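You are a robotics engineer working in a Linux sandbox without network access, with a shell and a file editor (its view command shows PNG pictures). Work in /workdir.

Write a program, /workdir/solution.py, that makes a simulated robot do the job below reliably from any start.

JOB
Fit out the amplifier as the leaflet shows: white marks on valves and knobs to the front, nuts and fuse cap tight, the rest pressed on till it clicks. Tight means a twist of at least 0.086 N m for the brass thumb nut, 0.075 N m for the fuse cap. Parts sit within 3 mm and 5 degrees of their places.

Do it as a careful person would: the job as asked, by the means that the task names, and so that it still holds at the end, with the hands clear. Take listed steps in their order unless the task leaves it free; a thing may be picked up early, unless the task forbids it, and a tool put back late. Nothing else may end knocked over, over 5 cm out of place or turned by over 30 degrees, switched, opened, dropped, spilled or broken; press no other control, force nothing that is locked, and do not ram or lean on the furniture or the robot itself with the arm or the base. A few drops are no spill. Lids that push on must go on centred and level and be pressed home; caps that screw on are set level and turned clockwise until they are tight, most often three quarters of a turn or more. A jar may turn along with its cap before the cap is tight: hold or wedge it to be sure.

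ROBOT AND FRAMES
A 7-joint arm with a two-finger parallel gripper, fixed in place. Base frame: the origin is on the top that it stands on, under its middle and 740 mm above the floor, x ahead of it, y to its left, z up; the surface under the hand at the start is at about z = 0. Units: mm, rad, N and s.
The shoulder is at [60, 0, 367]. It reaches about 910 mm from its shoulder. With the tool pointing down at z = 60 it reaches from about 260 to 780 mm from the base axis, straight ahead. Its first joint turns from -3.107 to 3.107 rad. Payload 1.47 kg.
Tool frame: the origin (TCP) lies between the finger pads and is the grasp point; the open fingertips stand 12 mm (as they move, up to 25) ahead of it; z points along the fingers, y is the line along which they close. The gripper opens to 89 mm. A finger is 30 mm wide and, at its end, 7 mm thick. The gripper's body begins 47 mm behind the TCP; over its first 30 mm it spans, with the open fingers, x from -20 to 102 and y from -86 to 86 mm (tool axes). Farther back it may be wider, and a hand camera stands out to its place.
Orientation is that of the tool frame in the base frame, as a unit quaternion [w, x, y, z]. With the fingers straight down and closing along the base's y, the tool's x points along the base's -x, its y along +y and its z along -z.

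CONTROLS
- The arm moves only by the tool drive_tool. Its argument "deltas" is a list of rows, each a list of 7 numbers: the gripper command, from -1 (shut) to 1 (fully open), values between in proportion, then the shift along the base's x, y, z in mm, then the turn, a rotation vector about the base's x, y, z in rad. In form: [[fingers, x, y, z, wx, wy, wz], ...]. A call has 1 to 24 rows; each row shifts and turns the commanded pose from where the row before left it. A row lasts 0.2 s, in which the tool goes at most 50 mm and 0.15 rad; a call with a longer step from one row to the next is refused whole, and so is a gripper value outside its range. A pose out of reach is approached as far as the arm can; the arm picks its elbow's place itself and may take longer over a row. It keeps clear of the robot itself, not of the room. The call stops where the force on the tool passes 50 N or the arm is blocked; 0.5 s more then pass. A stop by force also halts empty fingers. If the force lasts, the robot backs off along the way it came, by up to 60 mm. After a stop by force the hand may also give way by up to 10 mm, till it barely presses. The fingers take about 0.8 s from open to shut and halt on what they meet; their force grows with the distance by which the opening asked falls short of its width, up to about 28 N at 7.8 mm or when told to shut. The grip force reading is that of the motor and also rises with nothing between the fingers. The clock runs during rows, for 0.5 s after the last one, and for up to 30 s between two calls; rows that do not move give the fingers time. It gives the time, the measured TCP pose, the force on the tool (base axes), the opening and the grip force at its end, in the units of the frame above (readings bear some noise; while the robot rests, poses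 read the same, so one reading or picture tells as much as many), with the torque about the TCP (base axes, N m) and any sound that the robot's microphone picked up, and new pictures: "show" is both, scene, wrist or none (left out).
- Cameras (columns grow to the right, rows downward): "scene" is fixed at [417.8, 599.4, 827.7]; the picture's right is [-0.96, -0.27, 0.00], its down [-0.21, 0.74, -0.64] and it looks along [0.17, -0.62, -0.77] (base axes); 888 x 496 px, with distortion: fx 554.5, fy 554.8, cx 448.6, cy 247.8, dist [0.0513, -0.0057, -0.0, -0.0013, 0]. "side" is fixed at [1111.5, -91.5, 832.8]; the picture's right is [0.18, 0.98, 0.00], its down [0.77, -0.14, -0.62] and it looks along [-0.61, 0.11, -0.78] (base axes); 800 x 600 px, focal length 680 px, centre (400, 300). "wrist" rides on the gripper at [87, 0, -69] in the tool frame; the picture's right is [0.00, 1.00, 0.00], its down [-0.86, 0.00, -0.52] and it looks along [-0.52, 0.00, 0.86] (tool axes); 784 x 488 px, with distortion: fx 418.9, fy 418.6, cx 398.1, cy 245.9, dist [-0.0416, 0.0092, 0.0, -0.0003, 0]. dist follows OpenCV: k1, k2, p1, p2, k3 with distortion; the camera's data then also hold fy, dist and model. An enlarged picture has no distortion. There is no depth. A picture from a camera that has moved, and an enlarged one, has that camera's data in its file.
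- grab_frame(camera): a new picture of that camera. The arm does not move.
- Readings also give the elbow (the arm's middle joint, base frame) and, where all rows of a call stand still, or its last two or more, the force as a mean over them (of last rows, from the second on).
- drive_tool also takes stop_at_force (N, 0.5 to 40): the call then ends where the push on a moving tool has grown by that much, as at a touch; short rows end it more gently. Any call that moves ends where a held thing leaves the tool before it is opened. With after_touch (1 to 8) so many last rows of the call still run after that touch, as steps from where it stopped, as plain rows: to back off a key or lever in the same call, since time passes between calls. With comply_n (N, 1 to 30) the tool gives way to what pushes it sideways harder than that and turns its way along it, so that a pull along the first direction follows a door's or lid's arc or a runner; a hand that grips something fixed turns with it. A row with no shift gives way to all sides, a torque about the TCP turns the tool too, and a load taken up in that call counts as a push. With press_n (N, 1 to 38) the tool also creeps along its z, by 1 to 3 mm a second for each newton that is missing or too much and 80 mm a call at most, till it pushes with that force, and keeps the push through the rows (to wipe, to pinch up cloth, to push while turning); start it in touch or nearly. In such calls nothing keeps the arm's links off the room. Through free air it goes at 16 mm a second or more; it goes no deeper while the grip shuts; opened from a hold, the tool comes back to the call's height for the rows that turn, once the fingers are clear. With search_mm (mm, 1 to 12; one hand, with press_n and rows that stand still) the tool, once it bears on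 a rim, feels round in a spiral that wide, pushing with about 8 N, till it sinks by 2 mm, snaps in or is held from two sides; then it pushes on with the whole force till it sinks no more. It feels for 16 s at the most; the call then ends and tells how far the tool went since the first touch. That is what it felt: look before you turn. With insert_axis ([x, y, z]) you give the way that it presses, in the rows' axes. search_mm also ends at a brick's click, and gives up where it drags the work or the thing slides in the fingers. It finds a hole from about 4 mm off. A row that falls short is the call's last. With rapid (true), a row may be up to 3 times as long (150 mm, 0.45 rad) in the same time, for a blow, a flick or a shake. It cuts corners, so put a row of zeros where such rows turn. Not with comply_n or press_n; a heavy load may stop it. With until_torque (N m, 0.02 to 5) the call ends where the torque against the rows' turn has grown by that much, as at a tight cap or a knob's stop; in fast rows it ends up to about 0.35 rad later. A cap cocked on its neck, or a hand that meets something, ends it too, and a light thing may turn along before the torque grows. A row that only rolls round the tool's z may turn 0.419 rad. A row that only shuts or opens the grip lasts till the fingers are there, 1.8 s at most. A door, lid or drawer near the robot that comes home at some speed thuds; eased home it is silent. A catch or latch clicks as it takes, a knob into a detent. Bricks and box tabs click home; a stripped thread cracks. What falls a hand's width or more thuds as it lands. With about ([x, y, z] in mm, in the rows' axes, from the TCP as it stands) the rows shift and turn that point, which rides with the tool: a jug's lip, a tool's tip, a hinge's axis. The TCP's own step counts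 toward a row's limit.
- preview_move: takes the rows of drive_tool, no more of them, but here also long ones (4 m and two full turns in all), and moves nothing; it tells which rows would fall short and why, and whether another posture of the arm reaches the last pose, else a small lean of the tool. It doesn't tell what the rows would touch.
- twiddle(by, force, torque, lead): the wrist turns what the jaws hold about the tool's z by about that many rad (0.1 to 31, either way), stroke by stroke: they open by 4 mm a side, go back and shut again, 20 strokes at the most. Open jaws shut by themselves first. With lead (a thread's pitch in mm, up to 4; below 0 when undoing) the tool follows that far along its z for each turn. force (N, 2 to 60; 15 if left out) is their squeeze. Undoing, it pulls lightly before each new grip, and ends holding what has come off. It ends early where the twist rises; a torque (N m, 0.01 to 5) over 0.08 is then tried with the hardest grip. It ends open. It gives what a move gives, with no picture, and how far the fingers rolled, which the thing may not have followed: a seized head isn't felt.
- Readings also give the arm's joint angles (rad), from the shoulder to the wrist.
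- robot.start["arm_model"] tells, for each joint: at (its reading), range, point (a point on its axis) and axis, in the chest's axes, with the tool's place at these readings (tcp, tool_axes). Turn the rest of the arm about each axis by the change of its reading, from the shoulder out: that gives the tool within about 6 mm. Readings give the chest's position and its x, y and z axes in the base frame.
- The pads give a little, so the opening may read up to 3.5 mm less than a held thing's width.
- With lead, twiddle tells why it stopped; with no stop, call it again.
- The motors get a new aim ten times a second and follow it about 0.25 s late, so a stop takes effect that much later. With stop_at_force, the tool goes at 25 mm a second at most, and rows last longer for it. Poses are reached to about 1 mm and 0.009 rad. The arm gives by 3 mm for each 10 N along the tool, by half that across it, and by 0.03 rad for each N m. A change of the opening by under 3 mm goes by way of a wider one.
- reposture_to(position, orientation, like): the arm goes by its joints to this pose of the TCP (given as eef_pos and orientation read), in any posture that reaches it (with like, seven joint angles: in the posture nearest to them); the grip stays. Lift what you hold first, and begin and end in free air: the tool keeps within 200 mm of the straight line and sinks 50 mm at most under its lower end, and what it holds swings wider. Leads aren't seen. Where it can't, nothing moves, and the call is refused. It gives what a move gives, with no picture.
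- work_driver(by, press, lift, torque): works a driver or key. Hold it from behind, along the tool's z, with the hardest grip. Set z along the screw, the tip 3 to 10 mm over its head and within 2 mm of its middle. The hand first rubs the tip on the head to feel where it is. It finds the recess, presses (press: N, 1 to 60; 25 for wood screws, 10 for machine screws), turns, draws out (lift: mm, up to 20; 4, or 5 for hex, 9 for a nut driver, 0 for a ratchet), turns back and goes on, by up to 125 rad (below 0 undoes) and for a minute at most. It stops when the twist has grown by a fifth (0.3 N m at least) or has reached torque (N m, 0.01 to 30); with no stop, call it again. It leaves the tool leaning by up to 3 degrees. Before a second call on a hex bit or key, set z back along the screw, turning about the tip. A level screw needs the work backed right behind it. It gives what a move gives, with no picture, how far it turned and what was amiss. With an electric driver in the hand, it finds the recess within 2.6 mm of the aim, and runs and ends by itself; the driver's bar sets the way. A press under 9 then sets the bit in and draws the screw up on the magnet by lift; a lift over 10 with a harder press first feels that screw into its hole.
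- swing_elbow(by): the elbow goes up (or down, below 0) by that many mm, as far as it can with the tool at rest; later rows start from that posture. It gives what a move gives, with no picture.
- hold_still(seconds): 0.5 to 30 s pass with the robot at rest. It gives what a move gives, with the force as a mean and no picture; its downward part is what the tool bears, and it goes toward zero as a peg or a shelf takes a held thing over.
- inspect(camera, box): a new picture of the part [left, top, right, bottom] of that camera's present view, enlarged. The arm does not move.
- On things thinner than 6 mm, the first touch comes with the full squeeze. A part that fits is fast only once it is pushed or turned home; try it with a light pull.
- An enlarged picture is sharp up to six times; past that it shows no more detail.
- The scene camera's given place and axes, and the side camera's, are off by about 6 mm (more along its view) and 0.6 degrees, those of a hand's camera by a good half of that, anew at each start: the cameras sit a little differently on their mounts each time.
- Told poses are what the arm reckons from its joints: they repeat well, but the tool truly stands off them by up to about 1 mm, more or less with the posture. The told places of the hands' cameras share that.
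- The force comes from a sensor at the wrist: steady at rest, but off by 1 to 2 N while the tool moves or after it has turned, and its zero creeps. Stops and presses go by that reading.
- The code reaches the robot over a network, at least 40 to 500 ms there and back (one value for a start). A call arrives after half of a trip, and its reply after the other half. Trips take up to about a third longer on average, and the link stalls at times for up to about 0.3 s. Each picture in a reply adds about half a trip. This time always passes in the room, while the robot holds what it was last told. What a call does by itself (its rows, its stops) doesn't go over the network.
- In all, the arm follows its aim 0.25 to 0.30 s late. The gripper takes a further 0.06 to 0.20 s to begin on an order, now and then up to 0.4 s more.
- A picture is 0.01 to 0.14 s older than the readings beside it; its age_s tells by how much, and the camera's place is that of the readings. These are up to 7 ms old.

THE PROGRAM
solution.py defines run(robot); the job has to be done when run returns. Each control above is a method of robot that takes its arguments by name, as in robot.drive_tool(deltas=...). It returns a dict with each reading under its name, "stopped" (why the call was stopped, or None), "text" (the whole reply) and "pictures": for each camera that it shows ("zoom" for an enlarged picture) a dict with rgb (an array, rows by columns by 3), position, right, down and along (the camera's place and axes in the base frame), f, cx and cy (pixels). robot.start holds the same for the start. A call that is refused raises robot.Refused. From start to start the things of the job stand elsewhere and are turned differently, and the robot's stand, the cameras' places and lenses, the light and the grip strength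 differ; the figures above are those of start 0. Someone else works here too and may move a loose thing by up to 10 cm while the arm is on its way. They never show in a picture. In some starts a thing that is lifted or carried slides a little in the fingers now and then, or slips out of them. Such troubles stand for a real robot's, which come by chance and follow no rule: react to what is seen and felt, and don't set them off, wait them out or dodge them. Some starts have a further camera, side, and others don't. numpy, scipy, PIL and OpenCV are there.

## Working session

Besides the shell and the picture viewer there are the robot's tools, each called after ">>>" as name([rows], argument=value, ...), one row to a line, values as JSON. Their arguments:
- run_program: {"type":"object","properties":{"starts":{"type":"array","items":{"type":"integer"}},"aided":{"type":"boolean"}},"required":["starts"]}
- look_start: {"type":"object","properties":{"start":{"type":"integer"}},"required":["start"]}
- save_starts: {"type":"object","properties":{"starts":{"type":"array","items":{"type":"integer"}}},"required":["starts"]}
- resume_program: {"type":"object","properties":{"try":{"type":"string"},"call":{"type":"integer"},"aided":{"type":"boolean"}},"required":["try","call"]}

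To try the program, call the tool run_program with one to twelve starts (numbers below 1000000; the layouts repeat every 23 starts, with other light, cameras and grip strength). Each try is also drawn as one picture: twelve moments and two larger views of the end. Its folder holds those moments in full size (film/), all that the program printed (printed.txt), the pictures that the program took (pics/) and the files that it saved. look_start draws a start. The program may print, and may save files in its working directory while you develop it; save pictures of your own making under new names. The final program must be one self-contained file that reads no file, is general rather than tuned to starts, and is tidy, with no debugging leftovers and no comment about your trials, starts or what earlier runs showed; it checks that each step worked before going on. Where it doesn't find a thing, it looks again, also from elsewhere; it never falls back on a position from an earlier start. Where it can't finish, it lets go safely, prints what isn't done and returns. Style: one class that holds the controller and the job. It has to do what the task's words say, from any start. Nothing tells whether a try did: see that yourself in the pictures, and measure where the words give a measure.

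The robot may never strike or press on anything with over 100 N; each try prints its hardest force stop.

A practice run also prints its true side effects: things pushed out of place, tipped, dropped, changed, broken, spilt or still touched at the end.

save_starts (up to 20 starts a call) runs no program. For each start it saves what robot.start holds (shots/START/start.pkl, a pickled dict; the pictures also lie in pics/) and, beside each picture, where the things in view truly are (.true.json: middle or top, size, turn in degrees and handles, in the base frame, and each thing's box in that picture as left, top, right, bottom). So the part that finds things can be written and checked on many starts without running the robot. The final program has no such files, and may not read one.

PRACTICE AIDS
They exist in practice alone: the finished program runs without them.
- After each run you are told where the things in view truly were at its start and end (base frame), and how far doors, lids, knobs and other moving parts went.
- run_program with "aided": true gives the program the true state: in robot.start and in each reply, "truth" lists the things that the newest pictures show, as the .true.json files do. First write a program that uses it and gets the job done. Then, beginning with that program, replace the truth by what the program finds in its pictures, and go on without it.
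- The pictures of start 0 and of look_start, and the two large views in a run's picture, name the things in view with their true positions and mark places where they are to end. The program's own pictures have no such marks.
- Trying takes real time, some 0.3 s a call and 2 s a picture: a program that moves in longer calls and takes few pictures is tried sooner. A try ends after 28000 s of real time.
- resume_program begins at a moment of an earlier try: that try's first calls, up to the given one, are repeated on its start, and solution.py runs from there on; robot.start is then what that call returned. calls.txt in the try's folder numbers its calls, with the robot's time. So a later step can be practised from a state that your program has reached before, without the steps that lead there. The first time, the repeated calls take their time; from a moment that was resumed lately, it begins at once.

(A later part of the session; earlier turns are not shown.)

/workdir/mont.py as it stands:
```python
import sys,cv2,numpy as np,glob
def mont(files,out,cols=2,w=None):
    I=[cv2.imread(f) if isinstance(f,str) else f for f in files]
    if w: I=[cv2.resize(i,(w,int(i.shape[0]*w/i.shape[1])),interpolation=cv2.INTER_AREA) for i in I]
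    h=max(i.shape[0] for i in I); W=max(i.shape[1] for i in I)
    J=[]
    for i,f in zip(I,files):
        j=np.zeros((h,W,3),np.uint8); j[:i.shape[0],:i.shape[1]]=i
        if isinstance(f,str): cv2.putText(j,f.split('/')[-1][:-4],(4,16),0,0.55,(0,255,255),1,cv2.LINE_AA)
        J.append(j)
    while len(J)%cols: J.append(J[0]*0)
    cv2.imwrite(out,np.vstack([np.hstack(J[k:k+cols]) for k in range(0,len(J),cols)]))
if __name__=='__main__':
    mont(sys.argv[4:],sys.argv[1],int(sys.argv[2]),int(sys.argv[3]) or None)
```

>>> resume_program(try="010_start0", call=165)

```text
start 0: the program ran to its end; ended at 493 s after 58 calls; force stops 0; side effects: none; picture: runs/013_start0/film.png
truly, at the start (base frame, mm): transformer cover middle [583.0, -216.0, 36.0], turned 138.0 degrees; long fuse middle [711.0, -74.0, 28.0], turned 135.0 degrees; brass thumb nut middle [640.0, -279.0, 19.0], turned 135.0 degrees; blue can capacitor middle [297.0, 64.0, 36.0], turned 135.0 degrees; small valve middle [636.0, -148.0, 53.0], turned 170.0 degrees; large valve middle [687.0, -199.0, 64.0], turned 114.0 degrees; valve guard middle [750.0, -255.0, 50.0], turned 135.0 degrees; brass thumb nut middle [679.0, -318.0, 19.0], turned 135.0 degrees; blue can capacitor middle [244.0, 117.0, 36.0], turned 135.0 degrees; small valve middle [368.0, 120.0, 53.0], turned 85.0 degrees; large valve middle [317.0, 171.0, 64.0], turned 165.0 degrees; valve guard middle [262.0, 233.0, 50.0], turned 135.0 degrees; fuse cap middle [757.0, -120.0, 24.0], turned 135.0 degrees; red lamp lens middle [803.0, -166.0, 20.0], turned 135.0 degrees; large volume knob middle [435.0, 202.0, 22.0], turned 175.0 degrees; small input knob middle [382.0, 255.0, 21.0], turned 110.0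 degrees
truly, at the end (base frame, mm): transformer cover middle [457.0, -60.0, 86.0], turned 135.0 degrees; long fuse middle [711.0, -74.0, 28.0], turned 135.0 degrees; brass thumb nut middle [472.0, -75.0, 116.0], turned 123.0 degrees; blue can capacitor middle [393.0, 4.0, 86.0], turned 135.0 degrees; small valve middle [636.0, -148.0, 53.0], turned 170.0 degrees; large valve middle [687.0, -199.0, 64.0], turned 114.0 degrees; valve guard middle [750.0, -255.0, 50.0], turned 135.0 degrees; brass thumb nut middle [441.0, -44.0, 116.0], turned -99.0 degrees; blue can capacitor middle [244.0, 117.0, 36.0], turned 135.0 degrees; small valve middle [479.0, 6.0, 103.0], turned 135.0 degrees; large valve middle [437.0, 48.0, 114.0], turned 135.0 degrees; valve guard middle [437.0, 48.0, 100.0], turned 135.0 degrees; fuse cap middle [757.0, -120.0, 24.0], turned 135.0 degrees; red lamp lens middle [803.0, -166.0, 20.0], turned 135.0 degrees; large volume knob middle [539.0, 23.0, 75.0], turned 135.0 degrees; small input knob middle [489.0, 72.0, 74.0], turned 135.0 degrees
22.56  69.79 140.4 ] F [-4.8, 3.6, 0.1] Mz 0.02 17.1 6.7  []
back t 464.3 yaw 150.1 p [ 18.74  68.52 140.5 ] F [-0.2, 0.5, 0.1] Mz -0.01 17.7 6.4  []
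turn t 465.5 yaw 117.9 p [ 18.95  70.29 139.7 ] F [-0.6, 0.4, 0.2] Mz -0.05 17.1 6.3 stopped in row 3: the torque g []
back t 469.6 yaw 149.9 p [ 21.64  70.   139.6 ] F [0.2, -0.3, 0.0] Mz 0.0 24.0 0.0  []
grip t 471.0 yaw 149.9 p [ 21.57  69.23 139.7 ] F [1.4, 2.1, -0.3] Mz 0.02 17.1 27.9  []
step t 471.9 yaw 148.0 p [ 21.57  69.23 139.7 ] F [0.1, 0.2, 0.0] Mz 0.03 17.1 27.9  []
step t 472.9 yaw 145.4 p [ 21.57  69.23 139.7 ] F [-0.1, -0.4, 0.2] Mz 0.07 17.1 27.8  []
step t 473.8 yaw 143.4 p [ 21.5  69.3 139.7] F [-0.3, -0.4, 0.1] Mz 0.05 17.1 27.8  []
step t 474.7 yaw 140.8 p [ 21.5  69.3 139.7] F [0.0, -0.5, 0.2] Mz 0.08 17.1 28.6  []
step t 475.6 yaw 138.6 p [ 21.57  69.37 139.7 ] F [-0.3, -0.7, -0.1] Mz 0.07 17.1 27.9  []
step t 476.6 yaw 136.5 p [ 21.57  69.37 139.7 ] F [0.3, -0.2, 0.0] Mz 0.09 17.1 28.1  []
step t 477.5 yaw 134.1 p [ 21.5   69.44 139.7 ] F [-0.1, 0.2, 0.0] Mz 0.06 17.1 27.8  []
step t 478.4 yaw 131.8 p [ 21.57  69.51 139.7 ] F [0.4, -0.5, -0.1] Mz 0.13 17.1 28.2  []
step t 479.3 yaw 129.4 p [ 21.57  69.51 139.7 ] F [-0.6, -0.2, 0.4] Mz 0.13 17.1 27.9  []
step t 480.2 yaw 127.3 p [ 21.57  69.51 139.7 ] F [-0.2, -0.4, 0.3] Mz 0.16 17.1 28.2  []
step t 481.1 yaw 125.1 p [ 21.64  69.58 139.7 ] F [0.0, -0.3, -0.2] Mz 0.1 17.1 27.9  []
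step t 482.2 yaw 122.8 p [ 21.64  69.58 139.7 ] F [-0.4, -0.5, 0.2] Mz 0.15 17.1 27.5  []
step t 483.2 yaw 120.7 p [ 21.64  69.58 139.7 ] F [-0.3, -0.6, -0.2] Mz 0.14 17.1 27.9  []
step t 484.1 yaw 118.3 p [ 21.78  69.58 139.7 ] F [-0.4, -0.5, -0.1] Mz 0.19 17.7 28.1  []
step t 485.0 yaw 115.9 p [ 21.85  69.65 139.7 ] F [0.2, -0.2, 0.0] Mz 0.2 17.7 27.6  []
step t 485.9 yaw 113.7 p [ 21.92  69.58 139.7 ] F [-0.4, -0.3, 0.3] Mz 0.19 17.7 27.9  []
step t 486.8 yaw 111.3 p [ 21.92  69.58 139.7 ] F [-0.8, 0.1, 0.6] Mz 0.16 17.7 28.2  []
step t 487.7 yaw 109.0 p [ 22.2   69.58 139.9 ] F [0.5, -0.2, -0.3] Mz 0.19 17.7 27.9  []
step t 488.7 yaw 107.0 p [ 22.2   69.58 139.9 ] F [-0.7, 1.8, 0.1] Mz 0.17 18.0 27.8  []
step t 489.6 yaw 104.5 p [ 22.06  69.72 139.9 ] F [-0.3, -0.2, 0.2] Mz 0.12 18.0 28.1  []
step t 490.5 yaw 102.0 p [ 22.06  69.72 139.9 ] F [-0.4, -0.3, 0.1] Mz 0.14 18.0 27.7  []
step t 491.4 yaw 99.7 p [ 22.06  69.72 139.9 ] F [-0.3, -0.3, -0.1] Mz 0.13 18.0 27.8  []
open t 492.7 yaw 99.7 p [ 21.28  68.8  139.8 ] F [0.0, -0.4, 0.0] Mz -0.02 24.0 0.0  []
```

```bash
cd /workdir; R=$(ls -d runs/*|tail -1); cut -c1-200 $R/printed.txt | head -32
```

```text
sync t 378.6 A [ 25.1   10.82 280.  ] F [0.49 0.07 0.1 ] M [-0.01  0.06  0.  ] op 30.0 0.0 []
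nut at t 387.0 A [-339.84   95.46   41.6 ] F [0.28 0.28 0.3 ] M [-0.06  0.04  0.  ] op 27.9 0.1 []
rows t 388.4 A [-339.62   95.67   41.6 ] F [0.42 0.28 0.5 ] M [-0.04  0.03 -0.01] op 17.1 28.4 []
up t 392.2 A [-339.84   96.17  249.8 ] F [0.21 0.07 0.  ] M [-0.01  0.03  0.  ] op 17.1 28.1 []
go t 394.7 A [ -2.12  40.31 259.4 ] F [ 0.42  0.28 -0.3 ] M [-0.06  0.04 -0.01] op 17.1 27.3 []
hover t 401.1 A [ 23.19  69.58 151.5 ] F [0.07 0.21 0.1 ] M [0.01 0.01 0.03] op 17.1 28.0 []
seat z 138.96
 push3 t 403.5 A [ 21.92  69.3  144.1 ] F [-0.92 -0.21  0.  ] M [-0.01 -0.    0.  ] op 17.1 27.7 ['stopped in row 7: the force on the tool changed by as much a']
first t 407.6 yaw -159.8 p [ 22.49  68.59 143.4 ] F [2.8, 0.3, 2.3] Mz 0.01 17.1 27.5  []
back t 412.6 yaw 150.0 p [ 22.7   69.23 142.4 ] F [2.7, 1.2, 0.1] Mz 0.0 18.0 8.3  []
turn t 416.5 yaw -160.0 p [ 22.7   69.23 142.  ] F [0.9, 0.6, -0.2] Mz 0.02 18.0 8.0  []
back t 421.6 yaw 150.2 p [ 21.78  69.44 143.7 ] F [1.0, 2.5, 0.0] Mz -0.01 17.7 7.4  []
turn t 425.5 yaw -159.7 p [ 22.49  69.3  142.8 ] F [1.8, 3.5, -0.3] Mz 0.01 17.1 6.6  []
back t 430.4 yaw 149.9 p [ 21.78  69.3  142.3 ] F [1.5, 2.3, 0.1] Mz 0.01 18.0 7.5  []
turn t 433.9 yaw -159.8 p [ 22.91  70.43 142.  ] F [-1.3, 2.6, -0.3] Mz 0.01 17.1 5.5  []
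back t 438.8 yaw 150.1 p [ 20.15  68.8  141.7 ] F [0.4, -0.3, -0.2] Mz 0.01 18.0 7.6  []
turn t 442.4 yaw -159.5 p [ 22.7   69.51 140.8 ] F [-2.6, 2.4, 0.0] Mz 0.02 17.1 6.3  []
back t 447.2 yaw 150.1 p [ 19.73  68.52 141.6 ] F [0.9, 1.1, 0.1] Mz -0.01 18.0 7.1  []
turn t 450.7 yaw -159.7 p [ 22.27  69.23 140.  ] F [-2.8, 3.1, -0.1] Mz 0.02 17.1 5.7  []
back t 455.5 yaw 150.0 p [ 19.09  68.87 141.5 ] F [0.6, 1.3, 0.1] Mz 0.02 17.7 6.9  []
turn t 459.1 yaw -159.8 p [ 22.56  69.79 140.4 ] F [-4.8, 3.6, 0.1] Mz 0.02 17.1 6.7  []
back t 464.3 yaw 150.1 p [ 18.74  68.52 140.5 ] F [-0.2, 0.5, 0.1] Mz -0.01 17.7 6.4  []
turn t 465.5 yaw 117.9 p [ 18.95  70.29 139.7 ] F [-0.6, 0.4, 0.2] Mz -0.05 17.1 6.3 stopped in row 3: the torque g []
back t 469.6 yaw 149.9 p [ 21.64  70.   139.6 ] F [0.2, -0.3, 0.0] Mz 0.0 24.0 0.0  []
grip t 471.0 yaw 149.9 p [ 21.57  69.23 139.7 ] F [1.4, 2.1, -0.3] Mz 0.02 17.1 27.9  []
step t 471.9 yaw 148.0 p [ 21.57  69.23 139.7 ] F [0.1, 0.2, 0.0] Mz 0.03 17.1 27.9  []
step t 472.9 yaw 145.4 p [ 21.57  69.23 139.7 ] F [-0.1, -0.4, 0.2] Mz 0.07 17.1 27.8  []
step t 473.8 yaw 143.4 p [ 21.5  69.3 139.7] F [-0.3, -0.4, 0.1] Mz 0.05 17.1 27.8  []
step t 474.7 yaw 140.8 p [ 21.5  69.3 139.7] F [0.0, -0.5, 0.2] Mz 0.08 17.1 28.6  []
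step t 475.6 yaw 138.6 p [ 21.57  69.37 139.7 ] F [-0.3, -0.7, -0.1] Mz 0.07 17.1 27.9  []
step t 476.6 yaw 136.5 p [ 21.57  69.37 139.7 ] F [0.3, -0.2, 0.0] Mz 0.09 17.1 28.1  []
step t 477.5 yaw 134.1 p [ 21.5   69.44 139.7 ] F [-0.1, 0.2, 0.0] Mz 0.06 17.1 27.8  []
```

```bash
cd /workdir; ls; ls runs; cat dev.py; cat exp.py; cat vis.py; cat t3.py
```

```text
__pycache__
dev.py
exp.py
mont.py
pics
runs
shots
solution.py
start0
t1.py
t2.py
t3.py
t4.py
t5.py
t6.py
view
vis.py
003_start18
004_start13
005_start0
006_start13
007_start0
008_start0
009_start0
010_start0
011_start0
012_start0
013_start0
import numpy as np, cv2, pickle, os
from scipy.spatial.transform import Rotation as Rot
np.set_printoptions(precision=2,suppress=True,linewidth=200)
def Rq(q): return Rot.from_quat([q[1],q[2],q[3],q[0]])
def qR(R):
    q=R.as_quat(); return [float(q[3]),float(q[0]),float(q[1]),float(q[2])]
def down(yaw,lean=0):
    # camera side (tool x) points along yaw (deg); lean (deg) about tool y
    yaw=np.radians(yaw)
    x=np.array([np.cos(yaw),np.sin(yaw),0]); z=np.array([0,0,-1.]); return Rot.from_matrix(np.c_[x,np.cross(z,x),z])*Rot.from_euler('y',lean,degrees=True)
O=np.array([506,-10.5,0]); c=np.sqrt(.5)
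AX=np.array([[-c,-c,0],[c,-c,0],[0,0,1]])
def A(x,y,z): return O+AX@np.array([x,y,z])
def toA(p): return AX.T@(np.array(p)-O)
def proj(cam,P):
    P=np.atleast_2d(P)-cam['position']
    x=P@cam['right']/(P@cam['along']); y=P@cam['down']/(P@cam['along'])
    if 'dist' in cam:
        k1,k2,p1,p2,k3=cam['dist']; r2=x*x+y*y; s=1+k1*r2+k2*r2*r2+k3*r2**3
        x,y=x*s+2*p1*x*y+p2*(r2+2*x*x), y*s+p1*(r2+2*y*y)+2*p2*x*y
    return np.c_[cam['cx']+cam['f']*x,cam['cy']+cam.get('fy',cam['f'])*y]
class D:
    def __init__(s,robot):
        s.robot=robot; s.r=robot.start; s.g=s.r['opening']/44.5-1; s.g=min(1,s.g); s.log=[]
        s.cp=np.array(s.r['eef_pos']); s.cR=Rq(s.r['orientation'])
    @property
    def p(s): return np.array(s.r['eef_pos'])
    @property
    def R(s): return Rq(s.r['orientation'])
    def show(s,tag=''):
        r=s.r; extra=[l for l in r['text'].split('\n') if not l.split(':')[0] in('time','eef_pos','orientation','force','moment','opening','grasp_force','joint angles','elbow','chest position','chest axes') and not l.startswith('joints allow')]
        print(tag,'t',r['time'],'A',toA(s.p),'F',AX.T@np.array(r['force']),'M',AX.T@np.array(r['moment']),'op',r['opening'],r['grasp_force'],[e[:60] for e in extra if e and not e.startswith(('mean','stops so'))])
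    def go(s,p,R=None,g=None,step=40,pad=0,tag='go',**kw):
        if g is not None: s.g=g
        if R is None: R=s.R
        d=np.array(p)-s.p; w=(R*s.R.inv()).as_rotvec()
        n=int(max(1,np.ceil(np.linalg.norm(d)/step),np.ceil(np.linalg.norm(w)/0.14)))
        rows=[[s.g,*(d/n),*(w/n)]]*n+[[s.g,0,0,0,0,0,0]]*pad
        for i in range(0,len(rows),24):
            s.r=s.robot.drive_tool(deltas=[list(map(float,x)) for x in rows[i:i+24]],show='none',**kw)
        s.show(tag)
    def rows(s,rows,tag='rows',**kw):
        s.r=s.robot.drive_tool(deltas=[list(map(float,x)) for x in rows],show='none',**kw); s.g=rows[-1][0]; s.show(tag)
    def home(s):
        s.go(s.p+[0,0,max(0,380-s.p[2])])
        s.r=s.robot.reposture_to(position=[480,40,380],orientation=qR(down(45)),like=[0,-0.1,0,2,0,1.2,-0.8]); s.show('home'); print(s.r['joint angles'])
    def keep(s,name,pic):
        pic=dict(pic); pic['name']=name; pic['p']=s.p; pic['q']=s.r['orientation']; pic['opening']=s.r['opening']; pic['joints']=s.r['joint angles']
        cv2.imwrite(name+'.png',pic['rgb'][:,:,::-1]); pickle.dump(pic,open(name+'.pkl','wb')); return pic
    def snap(s,name,cam='wrist'):
        r=s.robot.grab_frame(camera=cam); s.last=s.keep(name,r['pictures'][cam]); return s.last
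    def zoom(s,name,P,half,cam='wrist',ref=None):
        ref=ref or s.last
        u=proj(ref,P)[0]; dep=(np.array(P)-ref['position'])@ref['along']; h=half*ref['f']/dep
        H,W=ref['rgb'].shape[:2]
        b=[int(max(0,u[0]-h)),int(max(0,u[1]-h)),int(min(W,u[0]+h)),int(min(H,u[1]+h))]
        r=s.robot.inspect(camera=cam,box=b); return s.keep(name,r['pictures']['zoom'])
    def aim(s,P,yaw,dist,lean=0):
        R=down(yaw,lean); return np.array(P)-R.apply([87-0.5167*dist,0,-69+0.8562*dist]),R
def S(x,y,z): return A(x+.74,y+7.35,z+60.6)
def M(x,y,z): return A(x+.7,y-.3,z+12.4)
def tip(op): return 12+np.sqrt(55**2-(op/2-9)**2)-42.04
def G(op): return op/44.4-1
def fine(d,p,R=None,n=4,tol=0.15):
    for i in range(n):
        d.go(p,R,pad=1,tag=' fine')
        if np.linalg.norm(d.p-p)<tol: break
def hand(d,name,z=15,half=30):
    if not hasattr(d,'w0'): d.w0=d.robot.start['pictures']['wrist'] if 'wrist' in d.robot.start['pictures'] else d.snap('w0')
    c=dict(d.w0); R=d.R; c['position']=d.p+R.apply([87,0,-69]); c['right']=R.apply([0,1,0]); c['down']=R.apply([-.8562,0,-.5167]); c['along']=R.apply([-.5167,0,.8562])
    return d.zoom(name,d.p+R.apply([0,0,z]),half,ref=c)
from dev import *
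class E(D):
    def go(s,p,R=None,g=None,step=40,pad=0,tag='go',**kw):
        if g is not None: s.g=g
        if R is None: R=s.cR
        d=np.array(p)-s.cp; w=(R*s.cR.inv()).as_rotvec()
        n=int(max(1,np.ceil(np.linalg.norm(d)/step),np.ceil(np.linalg.norm(w)/0.14)))
        rows=[[s.g,*(d/n),*(w/n)]]*n+[[s.g,0,0,0,0,0,0]]*pad
        for i in range(0,len(rows),24):
            s.r=s.robot.drive_tool(deltas=[list(map(float,x)) for x in rows[i:i+24]],show='none',**kw)
        s.cp=np.array(p,float); s.cR=R
        if s.r['stopped'] or np.linalg.norm(s.p-s.cp)>2: s.cp=s.p; s.cR=s.R
        else: s.cp=(s.cp+s.p)/2; s.cR=Rot.concatenate([s.cR,s.R]).mean()
        if tag: s.show(tag)
    def rows(s,rows,tag='rows',**kw):
        D.rows(s,rows,tag,**kw)
        if 'press_n' in kw or np.abs(np.array(rows)[:,1:]).sum()>0: s.cp=s.p; s.cR=s.R
    def sync(s,p,R):
        s.r=s.robot.reposture_to(position=list(map(float,p)),orientation=qR(R),like=[0,-0.1,0,2,0,1.2,-0.8]); s.cp=np.array(p,float); s.cR=R; s.show('sync')
def M(x,y,z): return A(x+.7,y+.2,z+12)
def S(x,y,z): return A(x+.74,y+7.35,z+62)
def pick(d,name,x,y,tipz,w,yaw,lean=0,hz=15,hh=30,xo=0):
    R=down(yaw,lean); off=-R.apply([xo,0,tip(w)])
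    d.go([*d.cp[:2],250],tag=''); d.go(M(x,y,200)+off,R,g=G(w+10),tag=''); d.go(M(x,y,tipz+15)+off,tag=''); d.go(M(x,y,tipz)+off,step=5,tag=name+' at')
    d.rows([[-1,0,0,0,0,0,0]]); hand(d,name+'0',hz,hh); d.go(d.cp+[0,0,30],step=10,tag=''); d.go([*d.cp[:2],250],tag='up')
def put(d,name,x,y,tipz,w,yaw,depth,lean=0,hz=15,hh=30,xo=0,force=(8,16,24),rel=True):
    R=down(yaw,lean); off=-R.apply([xo,0,tip(w)]); P=S(x,y,tipz)+off
    d.go([*P[:2],d.cp[2]],R,tag=''); d.go(P+[0,0,depth+20],tag=''); d.go(P+[0,0,depth+4],step=4,tag='hover'); hand(d,name+'1',hz,hh); print('seat z',P[2])
    for f in force:
        d.go(P-[0,0,8],step=1.5,stop_at_force=f,tag=f' push{f}')
        if 'heard' in d.r['text']: break
    hand(d,name+'2',hz,hh)
    if rel: d.rows([[G(w+8),0,0,0,0,0,0]]); d.go([*d.cp[:2],250],tag='')
from dev import *
from scipy.optimize import least_squares
from scipy import ndimage as ndi
from mont import mont
def load(f): return pickle.load(open(f+'.pkl','rb'))
def corrected(c,k):
    """k: camera shift (tool axes) and turn"""
    c=dict(c); Rt=Rq(c['q']); W=Rot.from_rotvec(Rt.apply(k[3:6]))
    c['position']=c['position']+Rt.apply(k[:3])
    M=np.array([c['right'],c['down'],c['along']]); u,_,v=np.linalg.svd(M); M=u@v
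    for n,a in zip(('right','down','along'),M): c[n]=W.apply(a)
    return c
def rectify(c,P,half,res,ax=AX):
    g=np.arange(-half[0],half[0]+res/2,res); h=np.arange(-half[1],half[1]+res/2,res)
    X,Y=np.meshgrid(g,h); Q=P+X.reshape(-1,1)*ax[:,0]+Y.reshape(-1,1)*ax[:,1]
    u=proj(c,Q).reshape(*X.shape,2).astype(np.float32)
    return cv2.remap(c['rgb'],u[...,0],u[...,1],cv2.INTER_LINEAR),g,h
def back(c,uv,z):
    uv=np.atleast_2d(uv).astype(float); x=(uv[:,0]-c['cx'])/c['f']; y=(uv[:,1]-c['cy'])/c.get('fy',c['f'])
    if 'dist' in c:
        q=cv2.undistortPoints(np.c_[x,y][:,None],np.eye(3),np.array(c['dist']))[:,0]; x,y=q.T
    r=x[:,None]*c['right']+y[:,None]*c['down']+c['along']
    return c['position']+r*((z-c['position'][2])/r[:,2])[:,None]
PIN=np.array([[8.73*np.cos(a),8.73*np.sin(a),0] for a in np.radians(22.5+45*np.arange(8))])
def sock_t(res):
    n=int(13/res); g=np.arange(-n,n+1)*res; X,Y=np.meshgrid(g,g)
    d=np.hypot(X,Y)-4.2
    for p in PIN: d=np.minimum(d,np.hypot(X-p[0],Y-p[1])-1.5)
    return np.clip(d/res+.5,0,1).astype(np.float32)
def socket(c,P,ax=AX,search=10,res=0.15):
    im,g,h=rectify(c,P,(13+search,13+search),res,ax); G=im.mean(2).astype(np.float32); T=sock_t(res)
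    S=cv2.matchTemplate(G,T,cv2.TM_CCOEFF_NORMED); _,m,_,(i,j)=cv2.minMaxLoc(S); n=T.shape[0]//2
    if m<0.75: return None
    q=np.array([g[i+n],h[j+n],0]); out=[]
    a=np.linspace(0,2*np.pi,24,endpoint=False); r=np.arange(0.8,2.5,0.05)
    for p in PIN:
        o=(q+p)[:2]
        for it in range(3):
            X=o[0]+np.cos(a)[:,None]*r; Y=o[1]+np.sin(a)[:,None]*r
            v=ndi.map_coordinates(G,[(Y-h[0])/res,(X-g[0])/res],order=1)
            d=np.clip(np.diff(v,axis=1),0,None)**2; e=(d*(r[1:]+r[:-1])/2).sum(1)/(d.sum(1)+1e-9)
            o=o+2*np.array([(e*np.cos(a)).mean(),(e*np.sin(a)).mean()])
        out.append(P+ax[:,0]*o[0]+ax[:,1]*o[1])
    return proj(c,np.array(out)),m
def edges(c,P,N,reach,pol=0):
    """P model points, N outward directions (3D). returns edge pixel, image normal, strength"""
    G=c.get('G')
    if G is None: G=c['G']=cv2.GaussianBlur(c['rgb'].astype(np.float32),(0,0),0.9)
    u=proj(c,P); T=np.cross([0,0,1],N); t=proj(c,P+0.05*T)-u; n=np.c_[t[:,1],-t[:,0]]; n/=np.linalg.norm(n,axis=1)[:,None]
    n*=np.sign(((proj(c,P+0.05*N)-u)*n).sum(1))[:,None]
    sc=c['f']/((P[0]-c['position'])@c['along']); L=max(2,reach*sc); s=np.arange(-L,L+.01,.5)
    Q=(u[:,None]+n[:,None]*s[None,:,None]).astype(np.float32)
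    v=cv2.remap(G,Q[...,0],Q[...,1],cv2.INTER_LINEAR,borderValue=(np.nan,)*3); d=np.gradient(v,axis=1)
    m=np.linalg.norm(d,axis=2)
    if pol: m=m*(d.sum(2)*pol>0)
    m=np.nan_to_num(m); j=m.argmax(1); ok=(j>0)&(j<len(s)-1); j=np.clip(j,1,len(s)-2); i=np.arange(len(j))
    a,b,e=m[i,j-1],m[i,j],m[i,j+1]; off=s[j]+.5*.5*(a-e)/(a-2*b+e-1e-9)
    return u+n*off[:,None],n,b*ok,sc
def fitcircle(cams,v,arc=None,pol=0,fix=(),reach=(1.5,1,0.6,0.4),F=A):
    v=np.array(v,float); free=[i for i in range(4) if i not in fix]
    for rc in reach:
        obs=[]
        for c in cams:
            a=np.linspace(0,2*np.pi,72,endpoint=False)
            if arc:
                w=c['position']-F(*v[:3]); a=np.arctan2(w[1],w[0])+np.radians(np.linspace(arc[0],arc[1],50))
            N=np.c_[np.cos(a),np.sin(a),0*a]; P=F(*v[:3])+v[3]*N
            u=proj(c,P); H,W=c['rgb'].shape[:2]
            if (u.min()<0 or u[:,0].max()>W or u[:,1].max()>H): continue
            e,n,st,sc=edges(c,P,N,rc,pol); k=st>1.5; obs.append((c,N[k],e[k],n[k],sc))
        def res(x):
            w=v.copy(); w[free]=x
            return np.concatenate([((proj(c,F(*w[:3])+w[3]*N)-e)*n).sum(1)/sc for c,N,e,n,sc in obs])
        s=least_squares(res,v[free],loss='cauchy',f_scale=rc/4); v[free]=s.x
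    return v,len(obs),np.median(abs(s.fun)).round(2)
def draw(c,circles,F=A,col=(0,0,255)):
    im=c['rgb'][:,:,::-1].copy(); a=np.linspace(0,2*np.pi,40,endpoint=False); N=np.c_[np.cos(a),np.sin(a),0*a]
    for x,y,z,r in circles:
        for u in proj(c,F(x,y,z)+r*N): cv2.circle(im,(int(u[0]*16),int(u[1]*16)),14,col,-1,cv2.LINE_AA,4)
    return im
def tri(obs):
    M=np.zeros((3,3)); b=np.zeros(3)
    for c,uv in obs:
        r=back(c,uv,c['position'][2]-100)[0]-c['position']; r/=np.linalg.norm(r); Q=np.eye(3)-np.outer(r,r); M+=Q; b+=Q@c['position']
    return np.linalg.solve(M,b)
from vis import *
import sys,glob
R=sys.argv[1]
obs=[]
for f in sorted(glob.glob(R+'/c??z.pkl')):
    c=load(f[:-4])
    for i,x in enumerate((-90,-31,31,90)):
        s=socket(c,A(x,0,73))
        if s is not None: obs.append((c,i,s[0]))
def res(v,det=False):
    out=[]
    for c,i,uv in obs:
        cc=corrected(c,v[:6]); W=Rot.from_rotvec([v[12],v[13],v[9]])
        P=A(*v[6:9])+AX@np.zeros(3)+W.apply(PIN+[[-v[10],-v[11],v[11],v[10]][i],0,0])@AX.T
        e=(proj(cc,P)-uv)/cc['f']*((P[0]-cc['position'])@cc['along']); out.append(e.ravel())
        if det: print(c['name'],i,(AX.T@(back(cc,uv,P[:,2].mean())-P).mean(0))[:2], e.std(0))
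    return np.concatenate(out)
v=np.r_[np.zeros(6),0,0,73,0,90,31,0,0]
s=least_squares(res,v); v=s.x; res(v,True)
print('cam',v[:3],np.degrees(v[3:6]),'amp',v[6:9],np.degrees(v[[9,12,13]]),v[10:12],'rms',np.sqrt((s.fun**2).mean()))
np.save(R+'/k.npy',v)
```

View /workdir/start0/pics/000_scene.png

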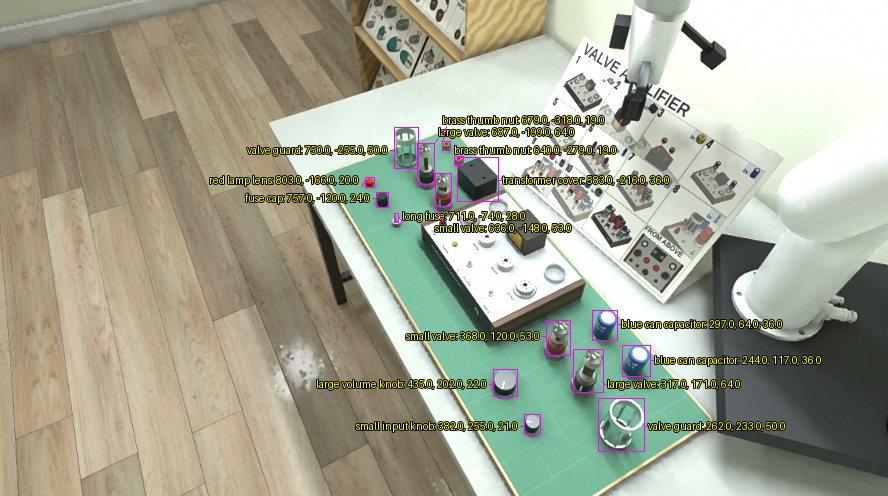

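```bash
cd /workdir; ls runs/005_start0 runs/007_start0 | head -150; cat mont.py; cat shots/0/pics/000_scene.true.json | head -80; cat t6.py
```

```text
runs/005_start0:
calls.txt
film
film.png
front.pkl
front.png
front_a.pkl
front_a.png
front_b.pkl
front_b.png
front_c.pkl
front_c.png
front_e.pkl
front_e.png
home.pkl
home.png
left.pkl
left.png
left_cov.pkl
left_cov.png
left_fc.pkl
left_fc.png
left_fu.pkl
left_fu.png
left_le.pkl
left_le.png
left_lv.pkl
left_lv.png
left_nut.pkl
left_nut.png
left_sv.pkl
left_sv.png
pics
printed.txt
right.pkl
right.png
right_cap.pkl
right_cap.png
right_gu.pkl
right_gu.png
right_lk.pkl
right_lk.png
right_lv.pkl
right_lv.png
right_sk.pkl
right_sk.png
right_sv.pkl
right_sv.png
solution.py
top.pkl
top.png
top_a.pkl
top_a.png
top_b.pkl
top_b.png
top_c.pkl
top_c.png
top_e.pkl
top_e.png

runs/007_start0:
R1.pkl
R1.png
R1_cap.pkl
R1_cap.png
R1_gu.pkl
R1_gu.png
R1_lk.pkl
R1_lk.png
R1_lv.pkl
R1_lv.png
R1_sk.pkl
R1_sk.png
R1_sv.pkl
R1_sv.png
R2.pkl
R2.png
R2_cap.pkl
R2_cap.png
R2_gu.pkl
R2_gu.png
R2_lk.pkl
R2_lk.png
R2_lv.pkl
R2_lv.png
R2_sk.pkl
R2_sk.png
R2_sv.pkl
R2_sv.png
amp.pkl
amp.png
amp_fuse.pkl
amp_fuse.png
amp_lamp.pkl
amp_lamp.png
amp_ring.pkl
amp_ring.png
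amp_sh.pkl
amp_sh.png
amp_sock.pkl
amp_sock.png
amp_tr.pkl
amp_tr.png
c00.pkl
c00.png
c00z.pkl
c00z.png
c01.pkl
c01.png
c01z.pkl
c01z.png
c02.pkl
c02.png
c02z.pkl
c02z.png
c03.pkl
c03.png
c03z.pkl
c03z.png
c04.pkl
c04.png
c04z.pkl
c04z.png
c05.pkl
c05.png
c05z.pkl
c05z.png
c06.pkl
c06.png
c06z.pkl
c06z.png
c07.pkl
c07.png
c07z.pkl
c07z.png
c08.pkl
c08.png
c08z.pkl
c08z.png
c09.pkl
c09.png
c09z.pkl
c09z.png
c10.pkl
c10.png
c10z.pkl
c10z.png
c11.pkl
c11.png
c11z.pkl
import sys,cv2,numpy as np,glob
def mont(files,out,cols=2,w=None):
    I=[cv2.imread(f) if isinstance(f,str) else f for f in files]
    if w: I=[cv2.resize(i,(w,int(i.shape[0]*w/i.shape[1])),interpolation=cv2.INTER_AREA) for i in I]
    h=max(i.shape[0] for i in I); W=max(i.shape[1] for i in I)
    J=[]
    for i,f in zip(I,files):
        j=np.zeros((h,W,3),np.uint8); j[:i.shape[0],:i.shape[1]]=i
        if isinstance(f,str): cv2.putText(j,f.split('/')[-1][:-4],(4,16),0,0.55,(0,255,255),1,cv2.LINE_AA)
        J.append(j)
    while len(J)%cols: J.append(J[0]*0)
    cv2.imwrite(out,np.vstack([np.hstack(J[k:k+cols]) for k in range(0,len(J),cols)]))
if __name__=='__main__':
    mont(sys.argv[4:],sys.argv[1],int(sys.argv[2]),int(sys.argv[3]) or None)
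{"time_s": 0.0, "things": [{"name": "transformer cover", "centre": [583.0, -216.0, 36.0], "size": [70.0, 54.0, 47.0], "yaw": 138.0, "tilt": 0, "foot_top_z": [12.0, 59.0], "box": [457, 157, 498, 201]}, {"name": "long fuse", "centre": [711.0, -74.0, 28.0], "size": [6.0, 6.0, 32.0], "yaw": 135.0, "tilt": 0, "foot_top_z": [12.0, 44.0], "box": [394, 213, 398, 222]}, {"name": "brass thumb nut", "centre": [640.0, -279.0, 19.0], "size": [18.0, 17.0, 14.0], "yaw": 135.0, "tilt": 0, "foot_top_z": [12.0, 26.0], "box": [454, 156, 463, 165]}, {"name": "blue can capacitor", "centre": [297.0, 64.0, 36.0], "size": [30.0, 30.0, 48.0], "yaw": 135.0, "tilt": 0, "foot_top_z": [12.0, 60.0], "box": [592, 310, 617, 340]}, {"name": "small valve", "centre": [636.0, -148.0, 53.0], "size": [32.0, 31.0, 80.0], "yaw": 170.0, "tilt": 0, "foot_top_z": [13.0, 94.0], "box": [435, 173, 451, 206]}, {"name": "large valve", "centre": [687.0, -199.0, 64.0], "size": [34.0, 34.0, 102.0], "yaw": 114.0, "tilt": 0, "foot_top_z": [13.0, 116.0], "box": [417, 143, 434, 184]}, {"name": "valve guard", "centre": [750.0, -255.0, 50.0], "size": [45.0, 45.0, 76.0], "yaw": 135.0, "tilt": 0, "foot_top_z": [12.0, 88.0], "box": [394, 127, 418, 168]}, {"name": "brass thumb nut", "centre": [679.0, -318.0, 19.0], "size": [18.0, 17.0, 14.0], "yaw": 135.0, "tilt": 0, "foot_top_z": [12.0, 26.0], "box": [442, 141, 450, 150]}, {"name": "blue can capacitor", "centre": [244.0, 117.0, 36.0], "size": [30.0, 30.0, 48.0], "yaw": 135.0, "tilt": 0, "foot_top_z": [12.0, 60.0], "box": [622, 345, 650, 376]}, {"name": "small valve", "centre": [368.0, 120.0, 53.0], "size": [32.0, 31.0, 80.0], "yaw": 85.0, "tilt": 0, "foot_top_z": [13.0, 94.0], "box": [546, 320, 570, 355]}, {"name": "large valve", "centre": [317.0, 171.0, 64.0], "size": [34.0, 34.0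, 102.0], "yaw": 165.0, "tilt": 0, "foot_top_z": [13.0, 116.0], "box": [573, 349, 603, 392]}, {"name": "valve guard", "centre": [262.0, 233.0, 50.0], "size": [45.0, 45.0, 76.0], "yaw": 135.0, "tilt": 0, "foot_top_z": [12.0, 88.0], "box": [598, 398, 644, 451]}, {"name": "fuse cap", "centre": [757.0, -120.0, 24.0], "size": [22.0, 22.0, 24.0], "yaw": 135.0, "tilt": 0, "foot_top_z": [12.0, 36.0], "box": [376, 192, 388, 207]}, {"name": "red lamp lens", "centre": [803.0, -166.0, 20.0], "size": [17.0, 17.0, 15.0], "yaw": 135.0, "tilt": 0, "foot_top_z": [12.0, 27.0], "box": [365, 177, 374, 187]}, {"name": "large volume knob", "centre": [435.0, 202.0, 22.0], "size": [36.0, 36.0, 20.0], "yaw": 175.0, "tilt": 0, "foot_top_z": [12.0, 32.0], "box": [493, 369, 517, 396]}, {"name": "small input knob", "centre": [382.0, 255.0, 21.0], "size": [22.0, 22.0, 18.0], "yaw": 110.0, "tilt": 0, "foot_top_z": [12.0, 30.0], "box": [524, 414, 540, 434]}]}from vis import *
k=np.load('runs/007_start0/k.npy')
L=lambda n:corrected(load('runs/'+n),k)
def ruler(c,x,y,zmax,rmax=24,s=8):
    # picture resampled on the upright plane through the axis that faces the camera
    P=M(x,y,0); w=c['position']-P; w[2]=0; w/=np.linalg.norm(w); t=np.cross([0,0,1],w)
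    return P,w,t
out={}
def cams(n): 
    o=[]
    for p in('007_start0/R1_','007_start0/R2_','005_start0/right_'):
        try:o.append(L(p+n))
        except: pass
    return o
ims=[]
for n,items in dict(sv=[((190,5,14,17.5),dict(arc=(-80,80))),((190,5,0,17.5),dict(arc=(-80,80))),((190,5,31,15.5),dict(arc=(-80,80))),((190,5,14,15.5),dict(arc=(-70,70))),((190,5,41,11),dict(arc=(-70,70))),((190,5,60,11),dict(arc=(-70,70)))],
   lv=[((262,5,14,17.5),dict(arc=(-80,80))),((262,5,31,15.5),dict(arc=(-80,80))),((262,5,43,11),dict(arc=(-70,70))),((262,5,82,11),dict(arc=(-70,70)))],
   gu=[((345,0,76,22),{}),((345,0,76,19.5),{}),((345,0,10,22),dict(arc=(-80,80))),((345,0,10,19.5),dict(arc=(100,260)))],
   lk=[((200,-100,20,17),{})],sk=[((275,-100,18,10.5),{})]).items():
    C=cams(n); o=[]
    for v,kw in items:
        r=fitcircle(C,v,F=M,reach=(2,1.5,1,.6,.4),**kw); print(n,r); o.append(r[0])
    if n in('sv','lv','gu'): ims+=[draw(c,o,M) for c in C[:2]]
mont(ims,'view/a.png',2)
```

```bash
cd /workdir; python3 mont.py view/a.png 2 784 runs/005_start0/{home,top,left,right}.png runs/007_start0/{R1,R2}.png
```

```text
(no output)
```

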